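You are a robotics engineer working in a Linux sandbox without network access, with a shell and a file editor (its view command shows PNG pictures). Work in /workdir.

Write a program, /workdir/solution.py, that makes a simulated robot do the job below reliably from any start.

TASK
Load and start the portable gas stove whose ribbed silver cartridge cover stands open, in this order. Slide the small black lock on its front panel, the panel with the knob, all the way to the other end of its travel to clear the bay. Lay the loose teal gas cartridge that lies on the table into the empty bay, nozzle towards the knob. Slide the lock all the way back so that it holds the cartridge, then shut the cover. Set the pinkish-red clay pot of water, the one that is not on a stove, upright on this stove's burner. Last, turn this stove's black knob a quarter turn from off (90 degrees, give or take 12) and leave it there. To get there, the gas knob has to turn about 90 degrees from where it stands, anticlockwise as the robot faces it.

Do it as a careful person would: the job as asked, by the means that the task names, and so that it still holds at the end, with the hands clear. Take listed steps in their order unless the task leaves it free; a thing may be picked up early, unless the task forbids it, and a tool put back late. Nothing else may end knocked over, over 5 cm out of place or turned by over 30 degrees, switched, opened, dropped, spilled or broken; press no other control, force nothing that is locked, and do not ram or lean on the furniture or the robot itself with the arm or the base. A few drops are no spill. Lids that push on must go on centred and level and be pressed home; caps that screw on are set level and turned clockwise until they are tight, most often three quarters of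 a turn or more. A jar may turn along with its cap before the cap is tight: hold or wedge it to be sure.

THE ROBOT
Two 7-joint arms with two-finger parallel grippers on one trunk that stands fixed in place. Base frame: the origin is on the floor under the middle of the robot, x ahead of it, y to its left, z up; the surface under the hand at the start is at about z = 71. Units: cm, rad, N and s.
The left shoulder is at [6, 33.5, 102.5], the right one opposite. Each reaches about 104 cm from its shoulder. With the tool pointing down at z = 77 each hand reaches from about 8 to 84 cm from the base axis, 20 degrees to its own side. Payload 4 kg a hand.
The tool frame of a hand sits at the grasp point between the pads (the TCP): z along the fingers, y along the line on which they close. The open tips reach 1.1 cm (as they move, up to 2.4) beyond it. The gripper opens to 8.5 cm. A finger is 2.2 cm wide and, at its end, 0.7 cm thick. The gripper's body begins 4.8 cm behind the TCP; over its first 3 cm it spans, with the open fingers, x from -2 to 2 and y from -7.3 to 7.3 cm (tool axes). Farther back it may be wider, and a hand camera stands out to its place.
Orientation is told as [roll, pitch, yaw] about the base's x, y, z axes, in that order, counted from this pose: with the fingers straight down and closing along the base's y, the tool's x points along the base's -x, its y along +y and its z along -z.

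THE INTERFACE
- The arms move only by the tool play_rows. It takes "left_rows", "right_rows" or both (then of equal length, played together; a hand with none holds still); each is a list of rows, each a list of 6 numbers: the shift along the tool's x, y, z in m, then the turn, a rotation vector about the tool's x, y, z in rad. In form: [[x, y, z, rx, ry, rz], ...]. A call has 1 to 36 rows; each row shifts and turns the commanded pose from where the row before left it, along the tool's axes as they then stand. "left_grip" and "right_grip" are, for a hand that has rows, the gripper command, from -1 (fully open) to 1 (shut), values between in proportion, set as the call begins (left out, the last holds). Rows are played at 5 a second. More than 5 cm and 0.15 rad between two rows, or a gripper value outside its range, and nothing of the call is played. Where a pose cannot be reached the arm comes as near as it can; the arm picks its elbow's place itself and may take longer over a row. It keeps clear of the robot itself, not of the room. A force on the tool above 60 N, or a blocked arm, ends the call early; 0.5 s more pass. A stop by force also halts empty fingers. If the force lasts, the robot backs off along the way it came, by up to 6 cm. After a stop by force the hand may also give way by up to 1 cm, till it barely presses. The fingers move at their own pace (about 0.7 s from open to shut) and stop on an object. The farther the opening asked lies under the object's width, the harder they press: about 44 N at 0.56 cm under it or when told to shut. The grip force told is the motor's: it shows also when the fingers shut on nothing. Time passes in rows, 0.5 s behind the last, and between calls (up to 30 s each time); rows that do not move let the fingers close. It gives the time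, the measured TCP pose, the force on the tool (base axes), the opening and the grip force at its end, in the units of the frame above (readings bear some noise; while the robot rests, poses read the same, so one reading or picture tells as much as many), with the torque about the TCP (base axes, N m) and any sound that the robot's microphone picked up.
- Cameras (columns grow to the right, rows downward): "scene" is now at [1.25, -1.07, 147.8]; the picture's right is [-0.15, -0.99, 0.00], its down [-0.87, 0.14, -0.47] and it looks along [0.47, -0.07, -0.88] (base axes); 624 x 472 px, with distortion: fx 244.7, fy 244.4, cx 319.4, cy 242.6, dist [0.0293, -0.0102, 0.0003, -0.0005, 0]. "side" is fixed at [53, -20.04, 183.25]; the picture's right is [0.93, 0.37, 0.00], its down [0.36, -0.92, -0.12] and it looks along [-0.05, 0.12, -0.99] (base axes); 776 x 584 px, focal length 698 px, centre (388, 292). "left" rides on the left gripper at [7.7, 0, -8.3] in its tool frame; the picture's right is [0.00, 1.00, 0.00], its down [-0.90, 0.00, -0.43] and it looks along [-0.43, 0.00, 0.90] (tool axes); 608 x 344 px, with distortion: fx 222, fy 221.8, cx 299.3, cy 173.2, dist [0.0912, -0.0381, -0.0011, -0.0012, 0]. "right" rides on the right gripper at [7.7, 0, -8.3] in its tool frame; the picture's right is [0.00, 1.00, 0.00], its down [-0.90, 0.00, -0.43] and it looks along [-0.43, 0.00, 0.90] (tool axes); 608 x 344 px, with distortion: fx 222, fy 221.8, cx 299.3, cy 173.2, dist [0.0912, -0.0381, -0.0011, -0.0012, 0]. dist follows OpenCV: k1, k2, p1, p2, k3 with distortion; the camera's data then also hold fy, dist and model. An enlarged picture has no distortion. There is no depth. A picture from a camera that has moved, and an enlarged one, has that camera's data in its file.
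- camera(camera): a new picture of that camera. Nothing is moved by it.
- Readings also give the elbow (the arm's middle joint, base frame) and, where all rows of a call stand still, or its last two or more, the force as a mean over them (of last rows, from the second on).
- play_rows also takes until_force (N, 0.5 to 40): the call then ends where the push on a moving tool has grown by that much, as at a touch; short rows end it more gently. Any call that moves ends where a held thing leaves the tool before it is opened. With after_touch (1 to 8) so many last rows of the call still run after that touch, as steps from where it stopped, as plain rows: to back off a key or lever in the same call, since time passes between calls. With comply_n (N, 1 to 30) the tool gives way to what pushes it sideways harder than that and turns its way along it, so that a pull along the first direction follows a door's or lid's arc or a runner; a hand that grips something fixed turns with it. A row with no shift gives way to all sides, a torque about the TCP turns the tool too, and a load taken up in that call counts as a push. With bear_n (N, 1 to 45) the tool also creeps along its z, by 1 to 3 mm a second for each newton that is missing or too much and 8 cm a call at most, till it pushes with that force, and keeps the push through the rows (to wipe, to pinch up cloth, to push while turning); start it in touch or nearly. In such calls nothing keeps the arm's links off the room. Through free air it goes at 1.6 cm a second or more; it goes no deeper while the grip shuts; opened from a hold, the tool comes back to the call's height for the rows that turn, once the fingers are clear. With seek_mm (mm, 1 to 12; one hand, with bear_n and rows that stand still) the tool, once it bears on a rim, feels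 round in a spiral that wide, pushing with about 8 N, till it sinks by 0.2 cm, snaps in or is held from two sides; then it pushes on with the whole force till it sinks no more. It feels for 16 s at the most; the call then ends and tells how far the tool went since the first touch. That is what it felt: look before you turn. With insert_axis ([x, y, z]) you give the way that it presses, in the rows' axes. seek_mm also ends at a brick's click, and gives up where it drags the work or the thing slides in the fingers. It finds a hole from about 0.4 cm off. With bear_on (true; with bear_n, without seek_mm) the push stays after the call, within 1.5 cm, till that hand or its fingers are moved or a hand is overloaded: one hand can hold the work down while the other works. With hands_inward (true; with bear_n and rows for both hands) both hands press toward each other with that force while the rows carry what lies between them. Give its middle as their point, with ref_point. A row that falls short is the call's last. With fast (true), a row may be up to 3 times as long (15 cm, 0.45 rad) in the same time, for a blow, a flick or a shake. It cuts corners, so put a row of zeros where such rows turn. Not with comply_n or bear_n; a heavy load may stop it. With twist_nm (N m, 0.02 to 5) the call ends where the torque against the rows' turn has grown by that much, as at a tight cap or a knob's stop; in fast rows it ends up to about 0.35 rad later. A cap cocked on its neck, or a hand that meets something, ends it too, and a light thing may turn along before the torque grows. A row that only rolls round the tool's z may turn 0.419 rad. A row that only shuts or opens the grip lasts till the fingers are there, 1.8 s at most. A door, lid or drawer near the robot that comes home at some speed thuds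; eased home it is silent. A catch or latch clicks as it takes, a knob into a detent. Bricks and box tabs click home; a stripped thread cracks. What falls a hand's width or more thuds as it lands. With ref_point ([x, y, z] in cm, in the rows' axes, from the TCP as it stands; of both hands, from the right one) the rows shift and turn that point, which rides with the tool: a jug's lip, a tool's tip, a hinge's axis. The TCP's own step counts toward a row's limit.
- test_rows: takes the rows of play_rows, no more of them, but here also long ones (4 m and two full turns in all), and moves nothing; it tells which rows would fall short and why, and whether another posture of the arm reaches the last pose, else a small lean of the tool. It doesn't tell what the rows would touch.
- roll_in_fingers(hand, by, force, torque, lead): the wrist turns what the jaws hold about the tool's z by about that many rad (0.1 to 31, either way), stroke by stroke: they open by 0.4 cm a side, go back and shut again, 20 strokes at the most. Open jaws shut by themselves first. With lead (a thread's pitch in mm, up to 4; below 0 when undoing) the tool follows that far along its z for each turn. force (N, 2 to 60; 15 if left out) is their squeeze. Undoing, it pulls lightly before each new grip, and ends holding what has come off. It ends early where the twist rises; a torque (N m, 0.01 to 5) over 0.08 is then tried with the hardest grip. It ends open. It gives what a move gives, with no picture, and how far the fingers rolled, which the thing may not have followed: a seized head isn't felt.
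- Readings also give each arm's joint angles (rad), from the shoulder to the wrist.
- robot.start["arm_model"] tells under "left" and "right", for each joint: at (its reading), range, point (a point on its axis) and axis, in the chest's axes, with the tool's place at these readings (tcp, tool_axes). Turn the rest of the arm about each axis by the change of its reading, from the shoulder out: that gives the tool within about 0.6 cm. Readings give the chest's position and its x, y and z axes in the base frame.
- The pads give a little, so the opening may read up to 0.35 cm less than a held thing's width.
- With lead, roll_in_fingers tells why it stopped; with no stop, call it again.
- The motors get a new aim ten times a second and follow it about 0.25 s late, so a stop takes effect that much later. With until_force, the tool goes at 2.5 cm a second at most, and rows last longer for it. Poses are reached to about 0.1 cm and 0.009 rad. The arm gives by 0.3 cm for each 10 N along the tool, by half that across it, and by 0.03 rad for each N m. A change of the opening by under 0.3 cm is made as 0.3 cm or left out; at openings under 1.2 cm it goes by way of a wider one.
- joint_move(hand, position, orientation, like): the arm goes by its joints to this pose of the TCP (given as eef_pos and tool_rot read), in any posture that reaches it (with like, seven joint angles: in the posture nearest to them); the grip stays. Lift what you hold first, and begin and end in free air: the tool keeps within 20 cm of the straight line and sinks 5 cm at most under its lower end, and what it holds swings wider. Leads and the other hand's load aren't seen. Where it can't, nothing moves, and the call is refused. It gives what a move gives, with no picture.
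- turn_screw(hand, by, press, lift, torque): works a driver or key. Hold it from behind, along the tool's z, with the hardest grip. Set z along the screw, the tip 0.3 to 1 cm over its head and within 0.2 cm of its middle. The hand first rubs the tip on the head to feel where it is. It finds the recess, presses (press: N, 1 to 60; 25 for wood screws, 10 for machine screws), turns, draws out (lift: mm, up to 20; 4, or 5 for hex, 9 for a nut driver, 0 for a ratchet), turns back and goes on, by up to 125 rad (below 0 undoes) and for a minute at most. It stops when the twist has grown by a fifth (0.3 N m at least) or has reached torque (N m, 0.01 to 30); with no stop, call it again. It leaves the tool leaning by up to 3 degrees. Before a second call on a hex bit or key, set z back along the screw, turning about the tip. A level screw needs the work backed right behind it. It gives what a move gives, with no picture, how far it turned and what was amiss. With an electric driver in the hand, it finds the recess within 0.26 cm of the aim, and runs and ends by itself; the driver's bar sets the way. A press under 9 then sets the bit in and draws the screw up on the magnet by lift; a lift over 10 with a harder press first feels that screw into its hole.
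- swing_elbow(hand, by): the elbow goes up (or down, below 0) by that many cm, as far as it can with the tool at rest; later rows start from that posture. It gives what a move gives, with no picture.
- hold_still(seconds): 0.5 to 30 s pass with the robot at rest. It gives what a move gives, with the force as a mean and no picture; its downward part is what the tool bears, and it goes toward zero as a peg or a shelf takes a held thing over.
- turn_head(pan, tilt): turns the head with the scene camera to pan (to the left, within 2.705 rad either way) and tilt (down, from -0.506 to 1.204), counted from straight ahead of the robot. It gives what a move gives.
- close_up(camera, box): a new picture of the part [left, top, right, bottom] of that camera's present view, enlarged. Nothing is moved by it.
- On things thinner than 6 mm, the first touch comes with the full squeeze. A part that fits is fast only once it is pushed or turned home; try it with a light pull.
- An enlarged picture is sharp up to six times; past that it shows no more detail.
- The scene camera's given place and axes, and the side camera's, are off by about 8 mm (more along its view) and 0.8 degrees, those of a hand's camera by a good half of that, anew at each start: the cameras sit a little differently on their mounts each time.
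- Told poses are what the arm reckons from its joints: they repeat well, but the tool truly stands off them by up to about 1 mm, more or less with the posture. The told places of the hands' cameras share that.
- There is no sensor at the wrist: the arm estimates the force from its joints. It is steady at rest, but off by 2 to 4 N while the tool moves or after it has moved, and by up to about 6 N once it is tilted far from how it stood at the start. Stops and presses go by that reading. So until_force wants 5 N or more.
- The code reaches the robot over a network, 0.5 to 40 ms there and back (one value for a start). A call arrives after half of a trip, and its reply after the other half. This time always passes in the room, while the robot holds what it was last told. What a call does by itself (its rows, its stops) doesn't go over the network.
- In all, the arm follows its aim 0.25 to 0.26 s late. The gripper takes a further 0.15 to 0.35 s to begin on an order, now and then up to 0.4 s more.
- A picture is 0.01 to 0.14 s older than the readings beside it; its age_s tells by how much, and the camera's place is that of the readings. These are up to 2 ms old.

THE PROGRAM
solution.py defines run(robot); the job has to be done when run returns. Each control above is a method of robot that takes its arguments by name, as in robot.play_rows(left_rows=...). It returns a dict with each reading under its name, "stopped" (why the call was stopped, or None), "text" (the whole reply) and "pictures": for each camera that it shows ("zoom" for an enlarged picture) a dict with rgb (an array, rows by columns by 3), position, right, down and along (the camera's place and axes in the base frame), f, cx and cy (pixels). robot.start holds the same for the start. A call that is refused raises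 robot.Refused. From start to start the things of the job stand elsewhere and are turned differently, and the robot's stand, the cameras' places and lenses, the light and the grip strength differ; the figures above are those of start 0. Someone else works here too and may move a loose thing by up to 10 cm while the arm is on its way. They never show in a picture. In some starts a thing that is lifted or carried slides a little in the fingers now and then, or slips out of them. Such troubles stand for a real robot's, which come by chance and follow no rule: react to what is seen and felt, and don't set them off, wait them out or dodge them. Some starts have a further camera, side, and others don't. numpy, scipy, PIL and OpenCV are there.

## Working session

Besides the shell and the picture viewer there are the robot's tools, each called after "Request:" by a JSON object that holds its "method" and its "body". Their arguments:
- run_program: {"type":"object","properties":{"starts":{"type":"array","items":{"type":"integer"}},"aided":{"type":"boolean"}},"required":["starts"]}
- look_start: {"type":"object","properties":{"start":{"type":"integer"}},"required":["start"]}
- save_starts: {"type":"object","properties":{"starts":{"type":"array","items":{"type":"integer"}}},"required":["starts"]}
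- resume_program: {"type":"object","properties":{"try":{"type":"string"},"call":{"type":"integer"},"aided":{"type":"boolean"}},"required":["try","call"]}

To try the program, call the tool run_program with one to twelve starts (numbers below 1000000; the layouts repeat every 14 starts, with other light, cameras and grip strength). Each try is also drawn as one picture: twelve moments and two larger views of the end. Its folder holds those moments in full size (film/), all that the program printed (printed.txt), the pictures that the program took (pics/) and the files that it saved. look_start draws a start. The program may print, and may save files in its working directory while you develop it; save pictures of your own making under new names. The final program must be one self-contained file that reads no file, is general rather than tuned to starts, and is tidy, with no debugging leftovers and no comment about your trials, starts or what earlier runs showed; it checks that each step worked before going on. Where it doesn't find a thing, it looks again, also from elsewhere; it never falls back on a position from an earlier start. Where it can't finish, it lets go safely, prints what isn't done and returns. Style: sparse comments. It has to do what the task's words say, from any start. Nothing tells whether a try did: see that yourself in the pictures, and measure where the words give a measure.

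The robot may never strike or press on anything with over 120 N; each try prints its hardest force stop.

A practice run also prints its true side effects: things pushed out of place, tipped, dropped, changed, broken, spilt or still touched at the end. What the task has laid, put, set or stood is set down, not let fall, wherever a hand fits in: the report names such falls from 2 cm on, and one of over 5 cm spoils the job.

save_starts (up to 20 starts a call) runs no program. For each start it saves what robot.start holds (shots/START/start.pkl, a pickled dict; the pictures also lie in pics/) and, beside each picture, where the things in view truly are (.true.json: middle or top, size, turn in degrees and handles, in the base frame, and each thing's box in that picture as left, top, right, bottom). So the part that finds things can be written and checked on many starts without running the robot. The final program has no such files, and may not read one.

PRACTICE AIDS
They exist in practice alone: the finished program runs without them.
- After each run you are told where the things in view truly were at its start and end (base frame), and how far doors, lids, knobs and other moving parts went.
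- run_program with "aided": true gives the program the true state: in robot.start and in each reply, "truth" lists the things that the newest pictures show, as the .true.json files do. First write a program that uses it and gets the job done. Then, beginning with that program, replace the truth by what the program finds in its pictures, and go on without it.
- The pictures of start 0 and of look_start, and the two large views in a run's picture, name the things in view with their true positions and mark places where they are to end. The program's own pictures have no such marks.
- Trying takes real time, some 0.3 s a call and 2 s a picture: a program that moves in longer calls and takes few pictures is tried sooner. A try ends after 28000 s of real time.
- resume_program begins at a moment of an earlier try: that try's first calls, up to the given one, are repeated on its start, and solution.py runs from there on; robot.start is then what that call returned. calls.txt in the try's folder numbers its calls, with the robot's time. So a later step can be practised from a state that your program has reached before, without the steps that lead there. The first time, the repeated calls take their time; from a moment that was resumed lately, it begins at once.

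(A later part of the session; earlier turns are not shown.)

View /tmp/m0.png

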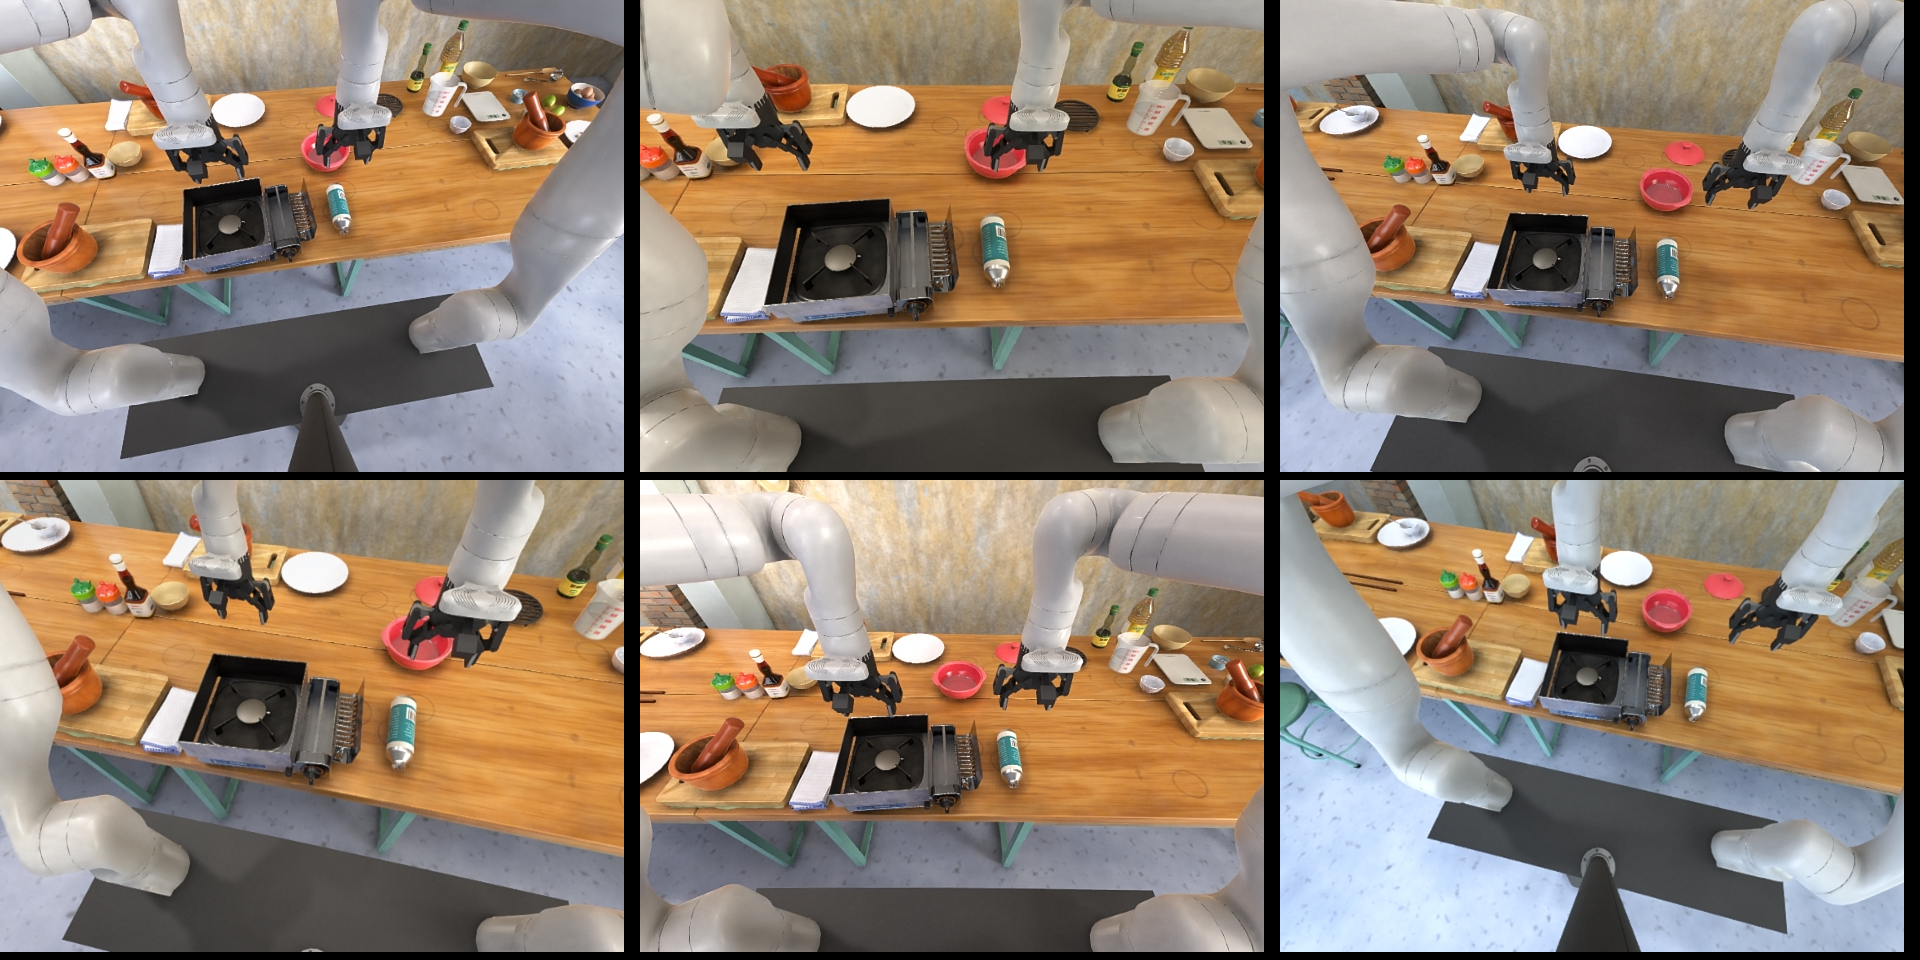

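View /tmp/m6.png

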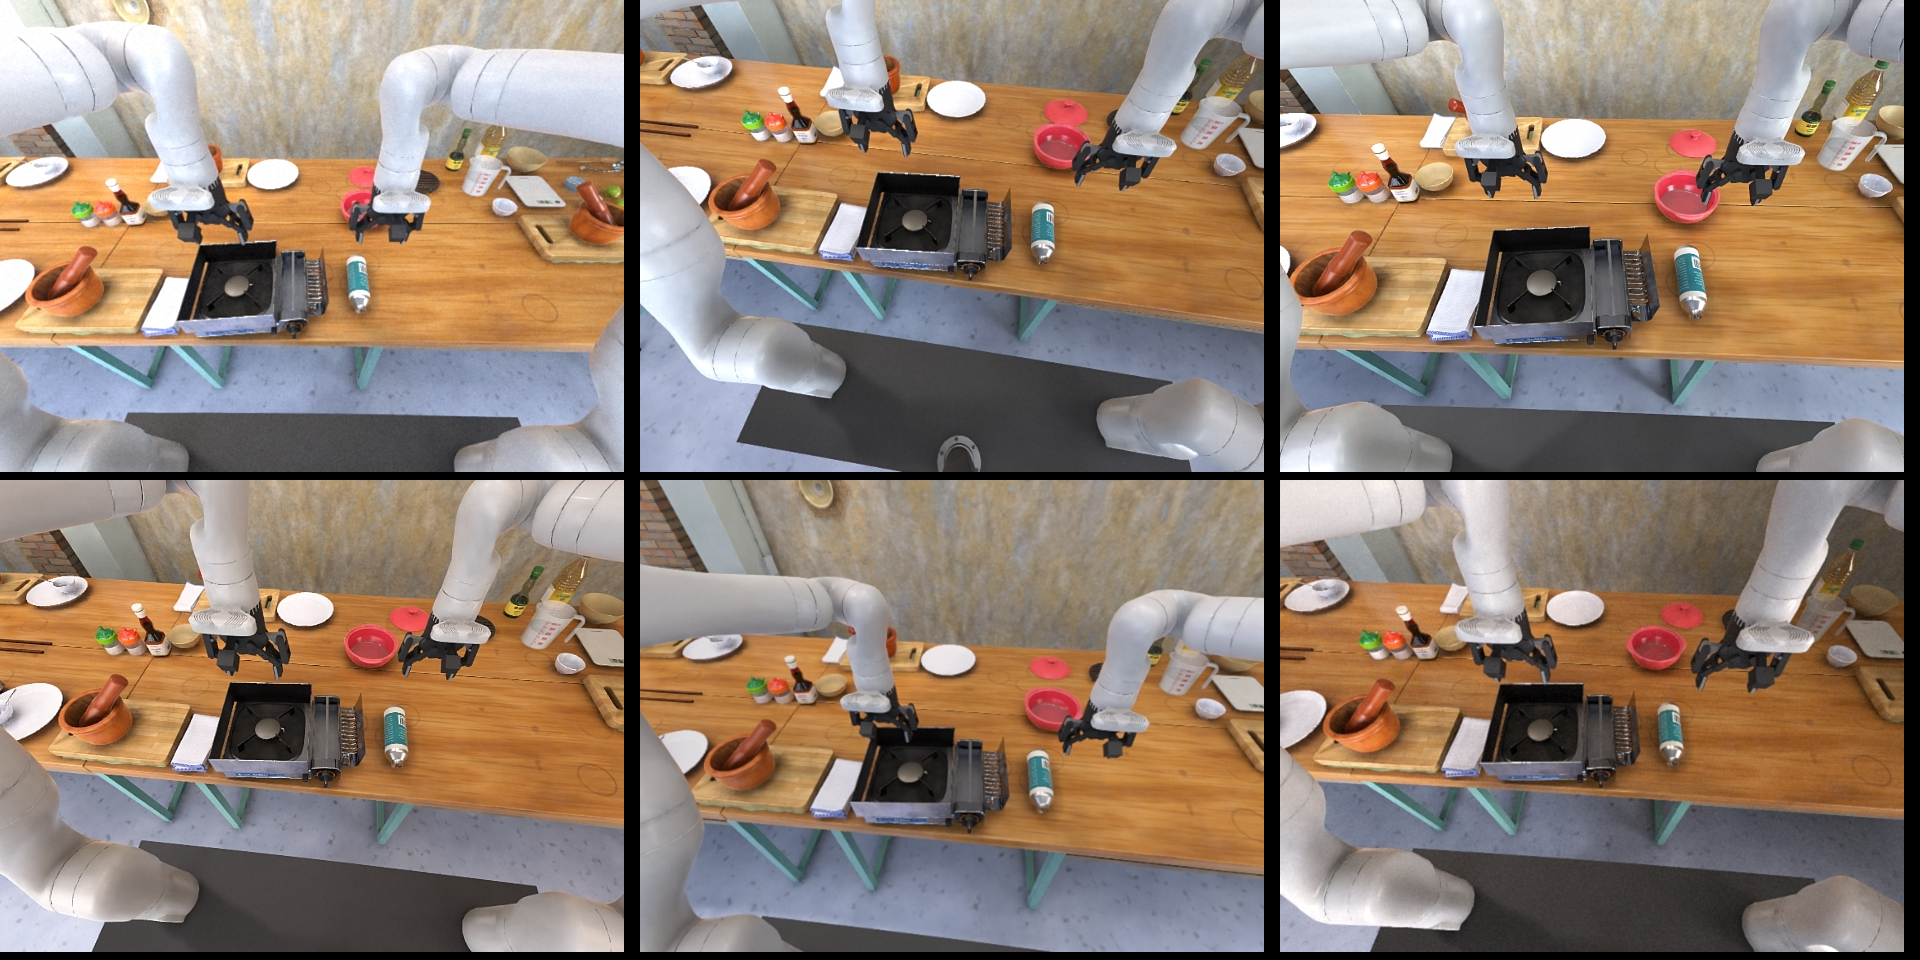

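```bash
cd /workdir; mkdir -p dev; cat > dev/base.py <<'EOF'
import numpy as np, cv2, pickle
from scipy.spatial.transform import Rotation as Rot
R0=np.diag([-1.,1.,-1.])
def rot_of(rpy): return Rot.from_euler('xyz',rpy).as_matrix()@R0
def rpy_of(R): return Rot.from_matrix(R@R0.T).as_euler('xyz')
def unit(v):
    v=np.asarray(v,float); return v/np.linalg.norm(v)
def frame(z,x):
    z=unit(z); x=np.asarray(x,float); x=unit(x-z*(x@z)); return np.column_stack([x,np.cross(z,x),z])
class B:
    def __init__(s,robot):
        s.r=robot; s.last=robot.start; s.n=0; s.log=[]
    def pose(s,h):
        return np.array(s.last[h+'_eef_pos'],float), rot_of(s.last[h+'_tool_rot'])
    def rows(s,p,R,way,step=4.0,ang=0.13):
        out=[]
        for q,Q in way:
            q=np.asarray(q,float)
            w=Rot.from_matrix(R.T@Q).as_rotvec()
            n=max(1,int(np.ceil(max(np.linalg.norm(q-p)/step,np.linalg.norm(w)/ang))))
            d=(q-p)/n; dR=Rot.from_rotvec(w/n).as_matrix()
            for i in range(n):
                out.append([*(R.T@d/100),*(w/n)]); R=R@dR
            p=q;R=Q
        return [[float(x) for x in r] for r in out]
    def go(s,h,way,grip=None,step=4.0,ang=0.13,rest=0,**kw):
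        p,R=s.pose(h)
        rows=s.rows(p,R,way,step,ang)+[[0.]*6]*rest
        for i in range(0,len(rows),36):
            a={h+'_rows':rows[i:i+36]}
            if grip is not None: a[h+'_grip']=grip
            s.last=s.r.play_rows(**a,**kw)
            if s.last['stopped']: break
        p,R=s.pose(h)
        print(h,'t',s.last['clock'],'at',p,'err',np.round(p-way[-1][0],2),round(float(np.linalg.norm(Rot.from_matrix(R.T@way[-1][1]).as_rotvec())),3),'F',s.last[h+'_contact_force'],'M',s.last[h+'_moment'],'w',s.last[h+'_gripper_width'],s.last[h+'_grip_force'],'q',s.last[h+'_joint angles'],'stop',s.last['stopped'])
        return s.last
    def grip(s,h,g,n=1):
        s.last=s.r.play_rows(**{h+'_rows':[[0.]*6]*n,h+'_grip':g})
        print(h,'grip',g,s.last[h+'_gripper_width'],s.last[h+'_grip_force'],s.last[h+'_contact_force'])
        return s.last
    def test(s,h,way):
        p,R=s.pose(h)
        rows=s.rows(p,R,way,400,3)
        t=s.r.test_rows(**{h+'_rows':rows}); print('TEST',t['text']); return t
    def pic(s,cam,name,box=None):
        r=s.r.camera(camera=cam) if box is None else s.r.close_up(camera=cam,box=box)
        p=r['pictures'][cam if box is None else 'zoom']
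        cv2.imwrite(name+'.png',p['rgb'][...,::-1]); pickle.dump(p,open(name+'.pkl','wb'))
        return p
CAMP=np.array([7.7,0,-8.3]); CAMR=np.array([[0,1,0],[-.903,0,-.430],[-.430,0,.903]]).T
def campose(c,target,down):
    z=unit(np.asarray(target,float)-c); d=np.asarray(down,float); d=unit(d-z*(d@z))
    C=np.column_stack([np.cross(d,z),d,z]); R=C@CAMR.T
    U,_,V=np.linalg.svd(R); R=U@V
    return np.asarray(c,float)-R@CAMP,R
EOF
cat > dev/p1.py <<'EOF'
def run(robot):
    b=B(robot)
    print([k for k in robot.start])
    b.pic('side','side_stove',[330,150,530,320])
    r=b.go('left',[([40,40,110],R0)])
    print(r['text']); print(list(r), list(r['pictures']))
    b.go('right',[([40,-35,110],R0)])
    b.pic('side','side_stove2',[330,150,530,320])
    b.pic('side','side_stove3',[330,20,600,320])
    b.pic('side','side_pot',[490,345,670,510])
    b.pic('side','side_cart',[320,310,480,420])
    b.pic('scene','scene_stove',[170,165,330,285])
    b.pic('scene','scene_bay',[250,175,360,275])
    b.go('right',[([44,3,95],R0)])
    b.pic('right','r_top')
    b.pic('right','r_topz',[200,0,440,240])
    Rp=rot_of([0,-0.5,0])
    b.go('right',[([30,4,88],Rp)])
    b.pic('right','r_front')
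    b.pic('right','r_frontz',[200,0,440,240])
EOF
cat dev/base.py dev/p1.py > solution.py
```

```text
(no output)
```

Request:
{"method": "run_program", "body": {"starts": [0], "aided": true}}

```text
start 0: the program ran to its end; ended at 12 s after 15 calls; force stops 0; side effects: none; picture: runs/002_start0/film.png
truly, at the start (base frame, cm): cartridge lock middle [43.9, 6.1, 78.2], slid to 4.2 (shut 0.0, open 4.2); gas cartridge middle [52.8, -17.0, 74.2], turned -90.0 degrees; first stove cartridge bay top [51.1, 4.2, 72.9], turned -86.0 degrees; cartridge cover middle [51.8, -4.2, 77.3], turned to 100.0 degrees (shut 0.0, open 100.0); clay pot middle [81.6, -16.5, 74.5], turned -175.0 degrees; first stove burner top [48.7, 21.2, 80.9], turned -86.0 degrees; gas knob middle [36.0, 2.9, 76.1], turned to 0.0 degrees (shut 0.0, open 100.0); wind guard middle [48.7, 21.2, 80.9], turned -86.0 degrees; gas stove middle [49.0, 16.4, 76.0], turned -86.0 degrees; folded hand towel middle [46.1, 43.1, 72.2], its own corners [[36.7, 48.3, 71.3], [36.6, 47.5, 71.9], [35.7, 46.6, 72.4], [37.3, 48.3, 73.0]], 27% lying open
truly, at the end (base frame, cm): cartridge lock middle [43.9, 6.1, 78.2], slid to 4.2 (shut 0.0, open 4.2); gas cartridge middle [52.8, -17.0, 74.2], turned -90.0 degrees; first stove cartridge bay top [51.1, 4.2, 72.9], turned -86.0 degrees; cartridge cover middle [51.8, -4.2, 77.3], turned to 100.0 degrees (shut 0.0, open 100.0); clay pot middle [81.6, -16.5, 74.5], turned -175.0 degrees; first stove burner top [48.7, 21.2, 80.9], turned -86.0 degrees; gas knob middle [36.0, 2.9, 76.1], turned to 0.0 degrees (shut 0.0, open 100.0); wind guard middle [48.7, 21.2, 80.9], turned -86.0 degrees; gas stove middle [49.0, 16.4, 76.0],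 turned -86.0 degrees; wooden pestle middle [48.1, 67.2, 85.1], turned -100.0 degrees; folded hand towel middle [46.1, 43.1, 72.2], its own corners [[36.7, 48.3, 71.3], [36.6, 47.5, 71.9], [35.7, 46.6, 72.4], [37.3, 48.3, 73.0]], 27% lying open; wooden mortar middle [46.7, 70.4, 79.4], turned -50.0 degrees
truly, parts that move: cartridge lock slides from 0 (shut) to 42 (open) mm: 42 at the start, 42 to 42 on the way, 42 at the end; cartridge cover turns from 0 (shut) to 100 (open) degrees: 100 at the start, 100 to 100 on the way, 100 at the end; gas knob turns from 0 (shut) to 100 (open) degrees: 0 at the start, 0 to 0 on the way, 0 at the end
['stopped', 'text', 'clock', 'left_eef_pos', 'left_tool_rot', 'left_contact_force', 'left_moment', 'left_gripper_width', 'left_grip_force', 'left_joint angles', 'left_elbow', 'right_eef_pos', 'right_tool_rot', 'right_contact_force', 'right_moment', 'right_gripper_width', 'right_grip_force', 'right_joint angles', 'right_elbow', 'chest position', 'chest axes', 'head pan, tilt', 'truth', 'pictures', 'arm_model']
left t 3.2 at [ 39.99  40.   109.95] err [-0.01  0.   -0.05] 0.0 F [-0.8, -1.7, -1.1] M [0.21, -0.03, -0.03] w 8.52 0.0 q [-1.208, 0.269, -1.281, 1.574, 0.258, 1.492, 3.06] stop None
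clock: 3.2
left_eef_pos: [39.99, 40.0, 109.95]
left_tool_rot: [0.0, 0.0, 0.0]
left_contact_force: [-0.8, -1.7, -1.1]
left_moment: [0.21, -0.03, -0.03]
left_gripper_width: 8.52
left_grip_force: 0.0
left_joint angles: [-1.208, 0.269, -1.281, 1.574, 0.258, 1.492, 3.06]
left_elbow: [8.79, 43.2, 143.21]
right_eef_pos: [43.69, -14.29, 106.91]
right_tool_rot: [0.0, 0.0, 0.0]
right_contact_force: [-0.3, -1.2, -0.6]
right_moment: [0.18, -0.01, -0.07]
right_gripper_width: 8.52
right_grip_force: 0.1
right_joint angles: [-0.04, 0.346, -0.712, 1.452, 0.225, 1.428, 2.466]
right_elbow: [19.81, -34.31, 142.21]
left joints allow a turn about the tool's z of: [0.873, -6.283]
chest position: [0.0, -0.0, 102.46]
chest axes: [[1.0, 0.0, 0.0], [0.0, 1.0, 0.0], [0.0, 0.0, 1.0]]
head pan, tilt: [-0.155, 1.08]
['stopped', 'text', 'clock', 'left_eef_pos', 'left_tool_rot', 'left_contact_force', 'left_moment', 'left_gripper_width', 'left_grip_force', 'left_joint angles', 'left_elbow', 'right_eef_pos', 'right_tool_rot', 'right_contact_force', 'right_moment', 'right_gripper_width', 'right_grip_force', 'right_joint angles', 'right_elbow', "left joints allow a turn about the tool's z of", 'chest position', 'chest axes', 'head pan, tilt', 'truth', 'pictures'] []
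right t 5.3 at [ 40.05 -34.92 110.03] err [0.05 0.08 0.03] 0.002 F [0.7, -0.5, -1.8] M [0.07, 0.15, -0.12] w 8.52 0.1 q [-0.923, 0.155, -0.998, 1.59, 0.129, 1.468, 3.06] stop None
right t 9.2 at [43.99  2.87 95.03] err [-0.01 -0.13  0.03] 0.0 F [0.2, -1.4, 0.3] M [0.11, -0.03, -0.09] w 8.52 0.1 q [0.319, 0.721, -0.819, 1.353, 0.525, 1.29, 1.986] stop None
right t 11.6 at [30.04  4.   87.89] err [ 0.04  0.   -0.11] 0.003 F [1.3, 1.2, 0.8] M [-0.22, 0.21, -0.1] w 8.52 0.1 q [1.218, 0.476, -0.143, 2.016, 0.885, 0.744, 1.101] stop None
```

```bash
cd /workdir; ls runs/002_start0 runs/002_start0/*/; cat runs/002_start0/calls.txt; cat > dev/mont.py <<'EOF'
import sys
from PIL import Image
def mont(out,files,cols=2,w=None):
    ims=[Image.open(f).convert('RGB') for f in files]
    if w: ims=[i.resize((w,int(i.height*w/i.width)),Image.LANCZOS) for i in ims]
    W=max(i.width for i in ims);H=max(i.height for i in ims)
    M=Image.new('RGB',(W*cols,H*((len(ims)+cols-1)//cols)))
    for j,i in enumerate(ims): M.paste(i,((j%cols)*W,(j//cols)*H))
    M.save(out); print(M.size,[i.size for i in ims])
if __name__=='__main__':
    mont(sys.argv[1],sys.argv[4:],int(sys.argv[2]),int(sys.argv[3]) or None)
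EOF
cd runs/002_start0; python3 ../../dev/mont.py /tmp/a.png 2 0 side_stove2.png scene_bay.png r_topz.png r_frontz.png; python3 ../../dev/mont.py /tmp/b.png 2 0 side_pot.png side_cart.png side_stove3.png scene_stove.png
```

```text
runs/002_start0:
calls.txt
film
film.png
pics
printed.txt
r_front.pkl
r_front.png
r_frontz.pkl
r_frontz.png
r_top.pkl
r_top.png
r_topz.pkl
r_topz.png
scene_bay.pkl
scene_bay.png
scene_stove.pkl
scene_stove.png
side_cart.pkl
side_cart.png
side_pot.pkl
side_pot.png
side_stove.pkl
side_stove.png
side_stove2.pkl
side_stove2.png
side_stove3.pkl
side_stove3.png
solution.py

runs/002_start0/film/:
00_0s.png
01_0s.png
02_5s.png
03_5s.png
04_5s.png
05_5s.png
06_12s.png
07_12s.png
08_12s.png
09_12s.png
10_12s.png
11_12s.png

runs/002_start0/pics/:
000_left.json
000_left.png
000_right.json
000_right.png
000_scene.json
000_scene.png
000_side.json
000_side.png
001_zoom.json
001_zoom.png
005_zoom.json
005_zoom.png
006_zoom.json
006_zoom.png
007_zoom.json
007_zoom.png
008_zoom.json
008_zoom.png
009_zoom.json
009_zoom.png
010_zoom.json
010_zoom.png
012_right.json
012_right.png
013_zoom.json
013_zoom.png
016_right.json
016_right.png
017_zoom.json
017_zoom.png
1 0.1 s close_up
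2 3.2 s play_rows
3 5.3 s play_rows
4 5.4 s close_up
5 5.4 s close_up
6 5.5 s close_up
7 5.5 s close_up
8 5.6 s close_up
9 5.7 s close_up
10 9.2 s play_rows
11 9.2 s camera
12 9.2 s close_up
13 11.6 s play_rows
14 11.6 s camera
15 11.6 s close_up
(1552, 1168) [(776, 584), (624, 471), (608, 346), (608, 346)]
(1552, 1168) [(776, 584), (776, 584), (776, 584), (624, 471)]
```

View /tmp/a.png

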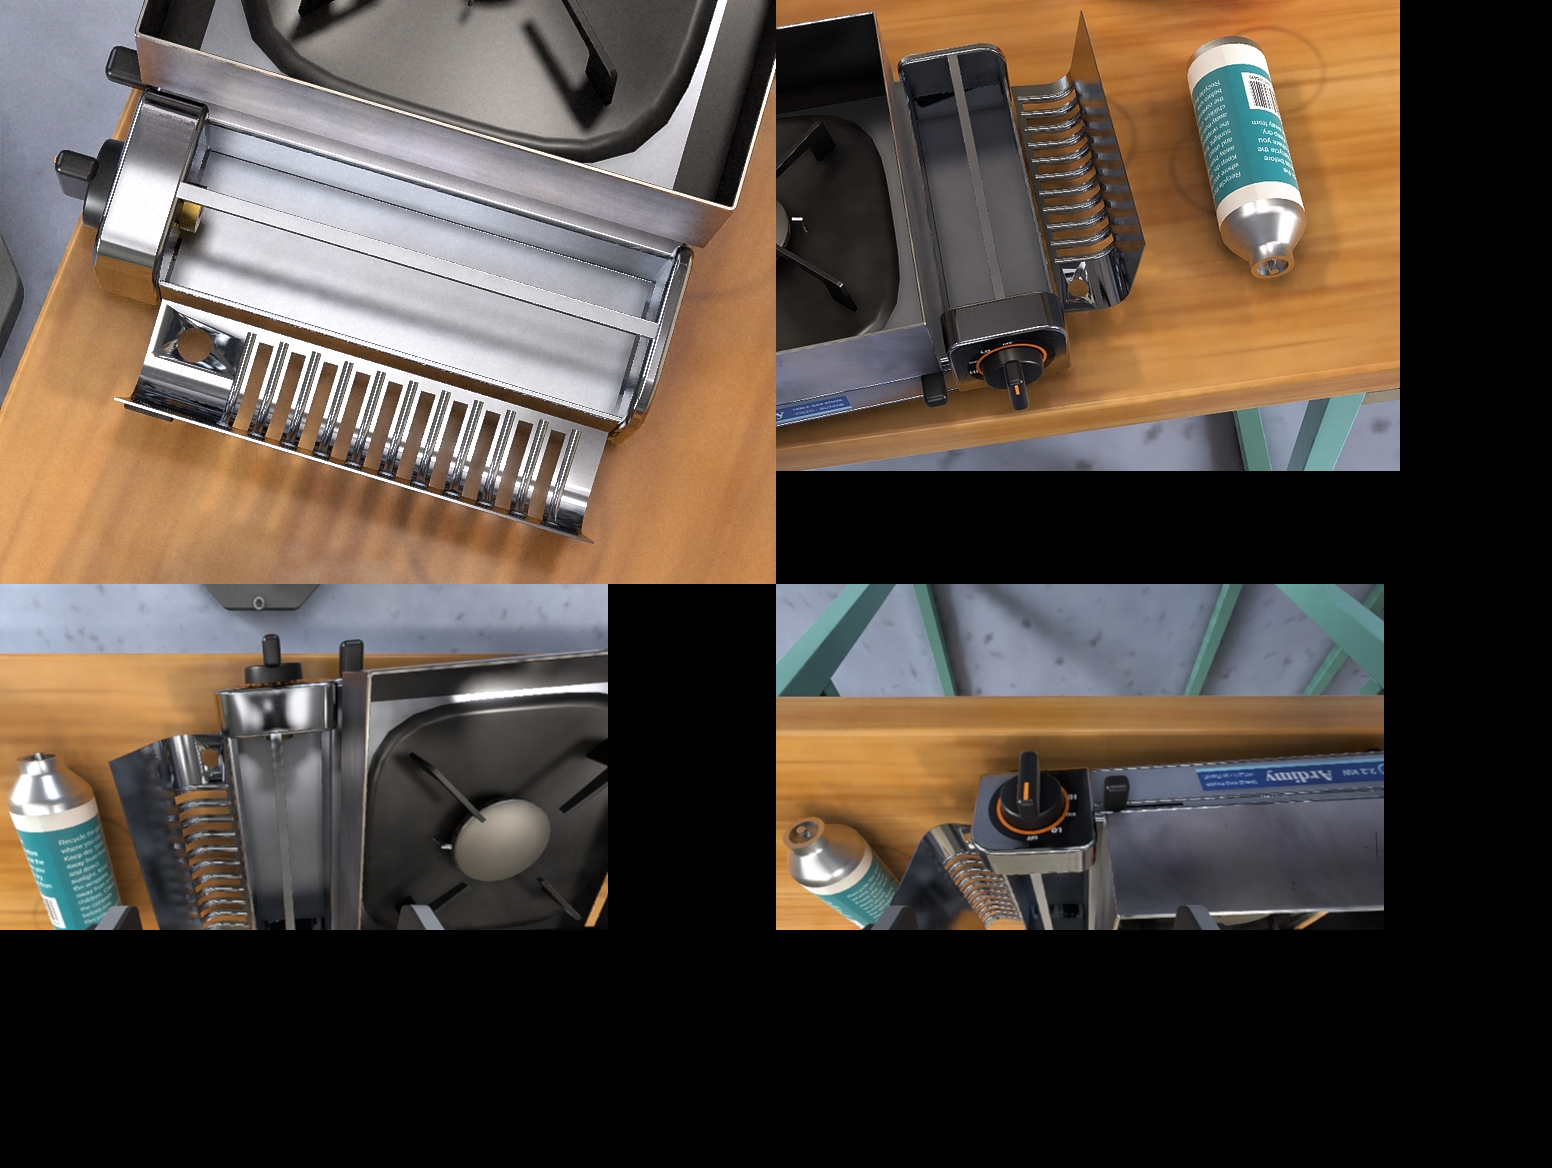

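View /tmp/b.png

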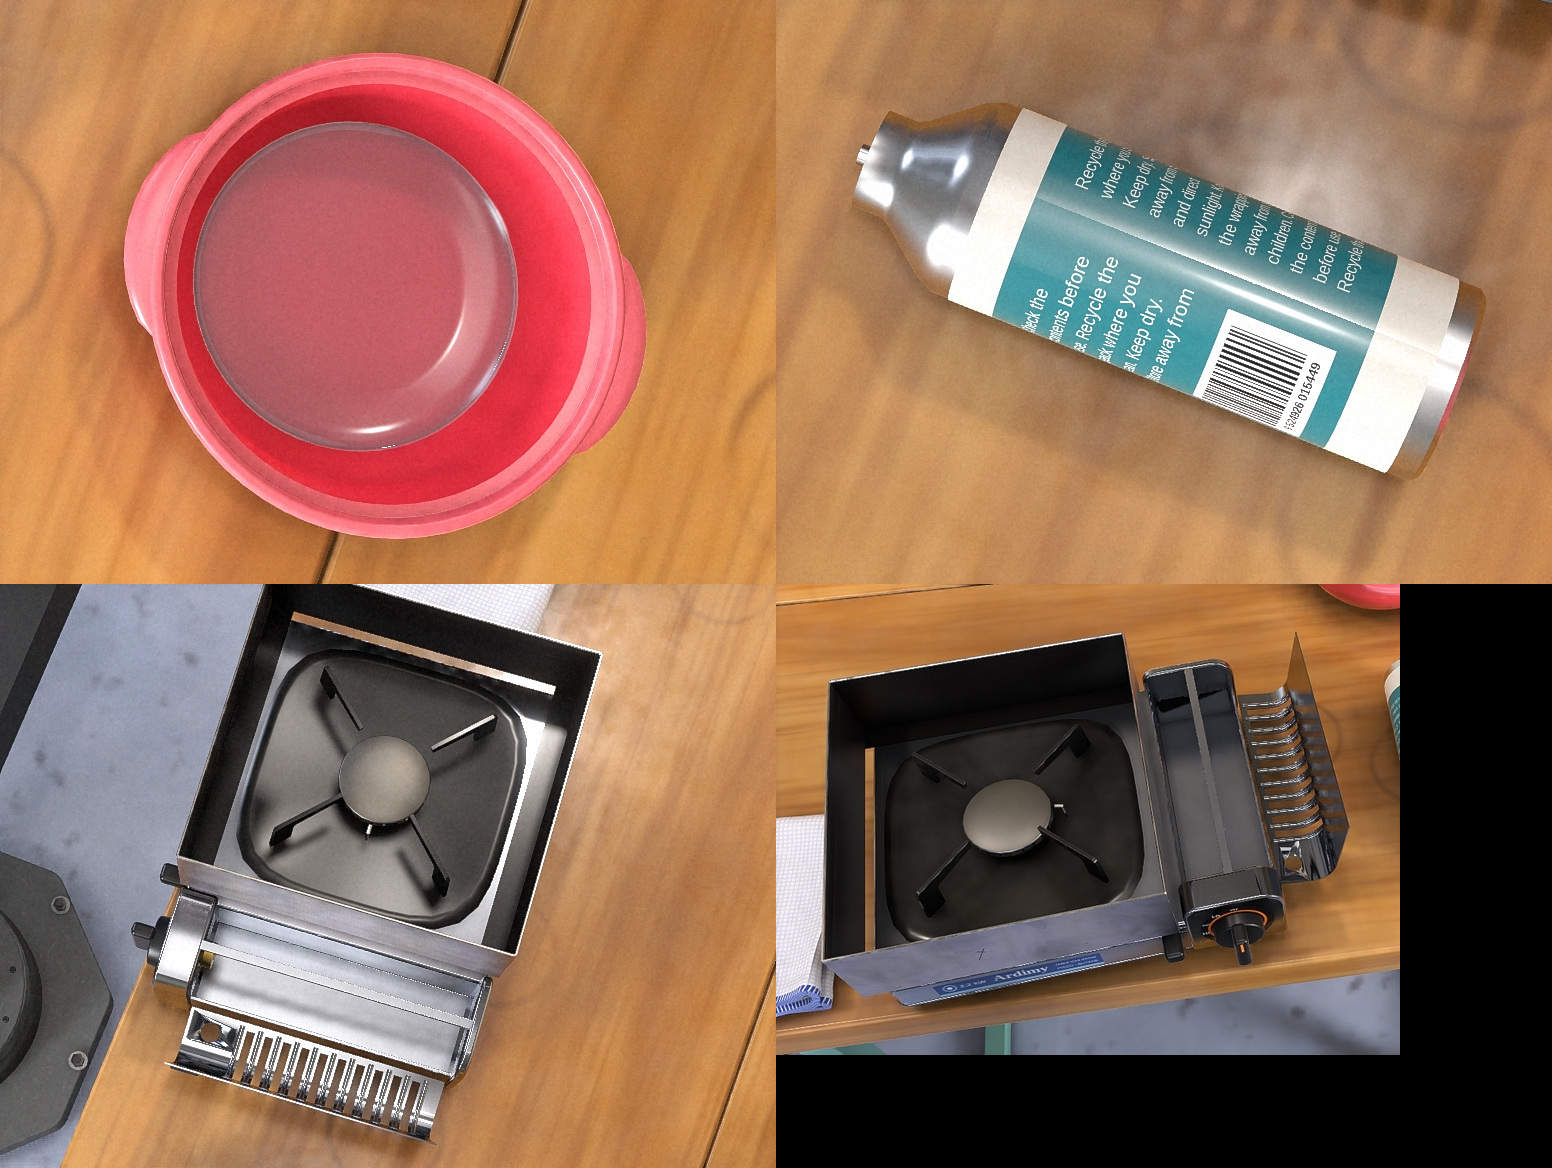

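```bash
cd /workdir; cat > dev/p2.py <<'EOF'
def run(robot):
    b=B(robot)
    b.go('left',[([35,45,112],R0)])
    V=[((45,0,112),(50,5,76),(1,0,0)),
       ((48,12,114),(49,16,76),(0.7,0.7,0)),
       ((55,-2,114),(50,5,76),(0,1,0)),
       ((62,4,114),(50,5,76),(-.7,0.7,0)),
       ((64,4,112),(48,5,76),(-1,0,0)),
       ((52,-2,112),(50,5,76),(0,1,0)),
       ((50,-20,102),(50,3,76),(0,1,0)),
       ((34,-14,100),(46,3,76),(.7,.7,0)),
       ((50,4,106),(50,4,76),(1,0,0)),
       ((24,4,100),(42,4,76),(1,0,0)),
       ((18,4,88),(38,4,76),(1,0,0)),
       ((24,-10,88),(38,4,76),(.7,.7,0)),
       ]
    for i,(c,t,d) in enumerate(V):
        p,R=campose(np.array(c,float),t,d)
        print(i,p.round(1),rpy_of(R).round(2))
        b.go('right',[(p,R)])
        b.pic('right',f'v{i}')
        b.pic('right',f'z{i}',[150,80,450,250])
EOF
cat dev/base.py dev/p2.py > solution.py; cat > /tmp/t.py <<'EOF'
exec(open('/workdir/dev/base.py').read())
V=[((45,0,112),(50,5,76),(1,0,0)),
       ((48,12,114),(49,16,76),(0.7,0.7,0)),
       ((55,-2,114),(50,5,76),(0,1,0)),
       ((62,4,114),(50,5,76),(-.7,0.7,0)),
       ((64,4,112),(48,5,76),(-1,0,0)),
       ((52,-2,112),(50,5,76),(0,1,0)),
       ((50,-20,102),(50,3,76),(0,1,0)),
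       ((34,-14,100),(46,3,76),(.7,.7,0)),
       ((50,4,106),(50,4,76),(1,0,0)),
       ((24,4,100),(42,4,76),(1,0,0)),
       ((18,4,88),(38,4,76),(1,0,0)),
       ((24,-10,88),(38,4,76),(.7,.7,0)),
       ]
for i,(c,t,d) in enumerate(V):
    p,R=campose(np.array(c,float),t,d)
    print(i,p.round(1),rpy_of(R).round(2),R[:,2].round(2))
EOF
python3 /tmp/t.py
```

```text
0 [ 49.8   1.4 101.9] [0.14 0.3  0.04] [-0.3   0.13 -0.94]
1 [ 50.7  15.5 103.6] [0.06 0.35 0.81] [-0.28 -0.21 -0.94]
2 [ 53.7   3.3 104.1] [0.14 0.26 1.61] [-0.13 -0.26 -0.96]
3 [ 56.5   6.7 104.5] [0.21 0.21 2.4 ] [ 0.01 -0.29 -0.96]
4 [ 56.5   4.2 103.5] [-0.03  0.03  3.14] [ 0.03  0.03 -1.  ]
5 [ 51.4   3.4 102.1] [0.06 0.25 1.59] [-0.05 -0.25 -0.97]
6 [ 50.  -10.3  96.1] [ 0.   -0.28  1.57] [ 0.    0.28 -0.96]
7 [40.1 -6.6 94. ] [ 0.15 -0.25  0.75] [ 0.08  0.28 -0.96]
8 [53.4  4.  95.2] [0.   0.44 0.  ] [-0.43  0.   -0.9 ]
9 [33.2  4.  93.4] [ 0.  -0.2  0. ] [ 0.2   0.   -0.98]
10 [29.   4.  85.3] [ 0.   -0.59  0.  ] [ 0.55  0.   -0.83]
11 [31.8 -2.2 85.3] [-0.   -0.58  0.79] [ 0.39  0.39 -0.84]
```

Request:
{"method": "run_program", "body": {"starts": [0], "aided": true}}

```text
start 0: the program ran to its end; ended at 23 s after 37 calls; force stops 0; side effects: none; picture: runs/003_start0/film.png
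truly, at the start (base frame, cm): cartridge lock middle [43.9, 6.1, 78.2], slid to 4.2 (shut 0.0, open 4.2); gas cartridge middle [52.8, -17.0, 74.2], turned -90.0 degrees; first stove cartridge bay top [51.1, 4.2, 72.9], turned -86.0 degrees; cartridge cover middle [51.8, -4.2, 77.3], turned to 100.0 degrees (shut 0.0, open 100.0); clay pot middle [81.6, -16.5, 74.5], turned -175.0 degrees; first stove burner top [48.7, 21.2, 80.9], turned -86.0 degrees; gas knob middle [36.0, 2.9, 76.1], turned to 0.0 degrees (shut 0.0, open 100.0); wind guard middle [48.7, 21.2, 80.9], turned -86.0 degrees; gas stove middle [49.0, 16.4, 76.0], turned -86.0 degrees; folded hand towel middle [46.1, 43.1, 72.2], its own corners [[36.7, 48.3, 71.3], [36.6, 47.5, 71.9], [35.7, 46.6, 72.4], [37.3, 48.3, 73.0]], 27% lying open
truly, at the end (base frame, cm): cartridge lock middle [43.9, 6.1, 78.2], slid to 4.2 (shut 0.0, open 4.2); gas cartridge middle [52.8, -17.0, 74.2], turned -90.0 degrees; first stove cartridge bay top [51.1, 4.2, 72.9], turned -86.0 degrees; cartridge cover middle [51.8, -4.2, 77.3], turned to 100.0 degrees (shut 0.0, open 100.0); clay pot middle [81.6, -16.5, 74.5], turned -175.0 degrees; first stove burner top [48.7, 21.2, 80.9], turned -86.0 degrees; gas knob middle [36.0, 2.9, 76.1], turned to 0.0 degrees (shut 0.0, open 100.0); gas stove middle [49.0, 16.4, 76.0], turned -86.0 degrees; wind guard middle [48.7, 21.2, 80.9], turned -86.0 degrees; wooden pestle middle [48.1, 67.2, 85.1], turned -100.0 degrees; folded hand towel middle [46.1, 43.1, 72.2], its own corners [[36.7, 48.3, 71.3], [36.6, 47.5, 71.9], [35.7, 46.6, 72.4], [37.3, 48.3, 73.0]], 27% lying open; wooden mortar middle [46.7, 70.4, 79.4], turned -50.0 degrees
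truly, parts that move: cartridge lock slides from 0 (shut) to 42 (open) mm: 42 at the start, 42 to 42 on the way, 42 at the end; cartridge cover turns from 0 (shut) to 100 (open) degrees: 100 at the start, 100 to 100 on the way, 100 at the end; gas knob turns from 0 (shut) to 100 (open) degrees: 0 at the start, 0 to 0 on the way, 0 at the end
 0.0 q [0.29, 0.871, -0.686, 0.796, 0.195, 1.731, 2.374] stop None
1 [ 50.7  15.5 103.6] [0.06 0.35 0.81]
right t 6.5 at [ 50.03   6.35 102.43] err [-0.65 -9.15 -1.14] 0.514 F [0.0, -1.7, -1.5] M [0.29, -0.25, -0.11] w 8.52 0.1 q [0.583, 1.038, -0.293, 0.298, 0.017, 2.054, 2.679] stop None
2 [ 53.7   3.3 104.1] [0.14 0.26 1.61]
right t 7.4 at [ 50.05   6.1  102.37] err [-3.64  2.83 -1.7 ] 1.222 F [1.0, -1.8, -1.0] M [0.25, -0.02, -0.1] w 8.52 0.0 q [0.585, 1.038, -0.295, 0.3, 0.033, 2.056, 2.747] stop None
3 [ 56.5   6.7 104.5] [0.21 0.21 2.4 ]
right t 8.2 at [ 50.04   6.03 102.39] err [-6.49 -0.68 -2.07] 1.974 F [1.4, -1.5, -0.8] M [0.19, -0.02, -0.12] w 8.52 0.1 q [0.581, 1.031, -0.298, 0.318, 0.037, 2.047, 2.775] stop None
4 [ 56.5   4.2 103.5] [-0.03  0.03  3.14]
right t 9.5 at [ 50.53   5.76 102.5 ] err [-5.99  1.52 -1.  ] 2.532 F [-0.3, -1.4, -1.4] M [0.23, -0.16, -0.06] w 8.52 0.1 q [0.628, 1.016, -0.052, 0.316, -0.124, 2.047, 3.056] stop None
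5 [ 51.4   3.4 102.1] [0.06 0.25 1.59]
right t 10.9 at [ 50.43   5.35 102.26] err [-1.02  1.97  0.21] 0.852 F [-0.6, -0.9, 0.3] M [0.13, -0.39, -0.15] w 8.52 0.1 q [0.565, 1.049, -0.648, 0.321, 0.417, 2.058, 3.061] stop None
6 [ 50.  -10.3  96.1] [ 0.   -0.28  1.57]
right t 13.2 at [50.01 -6.92 97.4 ] err [0.01 3.39 1.25] 0.211 F [0.8, 0.7, -1.1] M [0.0, 0.01, 0.13] w 8.52 0.0 q [-0.059, 1.457, -2.234, 1.442, 1.47, 2.046, 3.056] stop None
7 [40.1 -6.6 94. ] [ 0.15 -0.25  0.75]
right t 14.8 at [40.05 -6.64 93.99] err [-0.08 -0.02 -0.01] 0.009 F [0.6, 0.0, 0.2] M [0.1, 0.07, 0.04] w 8.52 0.0 q [-0.269, 1.251, -1.95, 1.927, 1.262, 1.538, 2.15] stop None
8 [53.4  4.  95.2] [0.   0.44 0.  ]
right t 17.4 at [52.63  3.45 95.2 ] err [-0.75 -0.55  0.  ] 0.058 F [-0.5, -1.9, -1.4] M [0.13, -0.21, -0.17] w 8.52 0.0 q [0.431, 1.229, -1.114, 0.321, 0.728, 2.053, 2.361] stop None
9 [33.2  4.  93.4] [ 0.  -0.2  0. ]
right t 19.8 at [33.24  4.01 93.4 ] err [0.05 0.01 0.01] 0.002 F [0.1, 0.5, -0.3] M [-0.05, -0.1, -0.06] w 8.52 0.0 q [0.412, 0.606, -0.988, 1.733, 0.778, 1.124, 1.47] stop None
10 [29.   4.  85.3] [ 0.   -0.59  0.  ]
right t 21.2 at [29.04  3.94 85.37] err [ 0.03 -0.06  0.03] 0.004 F [0.9, 0.9, 2.4] M [-0.22, 0.38, -0.09] w 8.52 0.1 q [1.126, 0.588, -0.389, 2.065, 1.178, 0.881, 0.733] stop None
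11 [31.8 -2.2 85.3] [-0.   -0.58  0.79]
right t 23.2 at [31.74 -2.19 85.25] err [-0.03  0.04 -0.04] 0.011 F [1.7, -0.6, -1.0] M [-0.14, 0.29, 0.15] w 8.52 0.1 q [0.457, 0.461, -0.62, 2.498, 2.314, 0.485, 0.723] stop None
```

```bash
cd /workdir/runs/003_start0; python3 ../../dev/mont.py /tmp/a.png 3 0 v0.png v3.png v5.png v6.png v7.png v8.png v9.png v10.png v11.png;  python3 ../../dev/mont.py /tmp/b.png 3 0 z6.png z7.png z8.png z9.png z10.png z11.png
```

```text
(1824, 1032) [(608, 344), (608, 344), (608, 344), (608, 344), (608, 344), (608, 344), (608, 344), (608, 344), (608, 344)]
(1824, 692) [(608, 346), (608, 346), (608, 346), (608, 346), (608, 346), (608, 346)]
```

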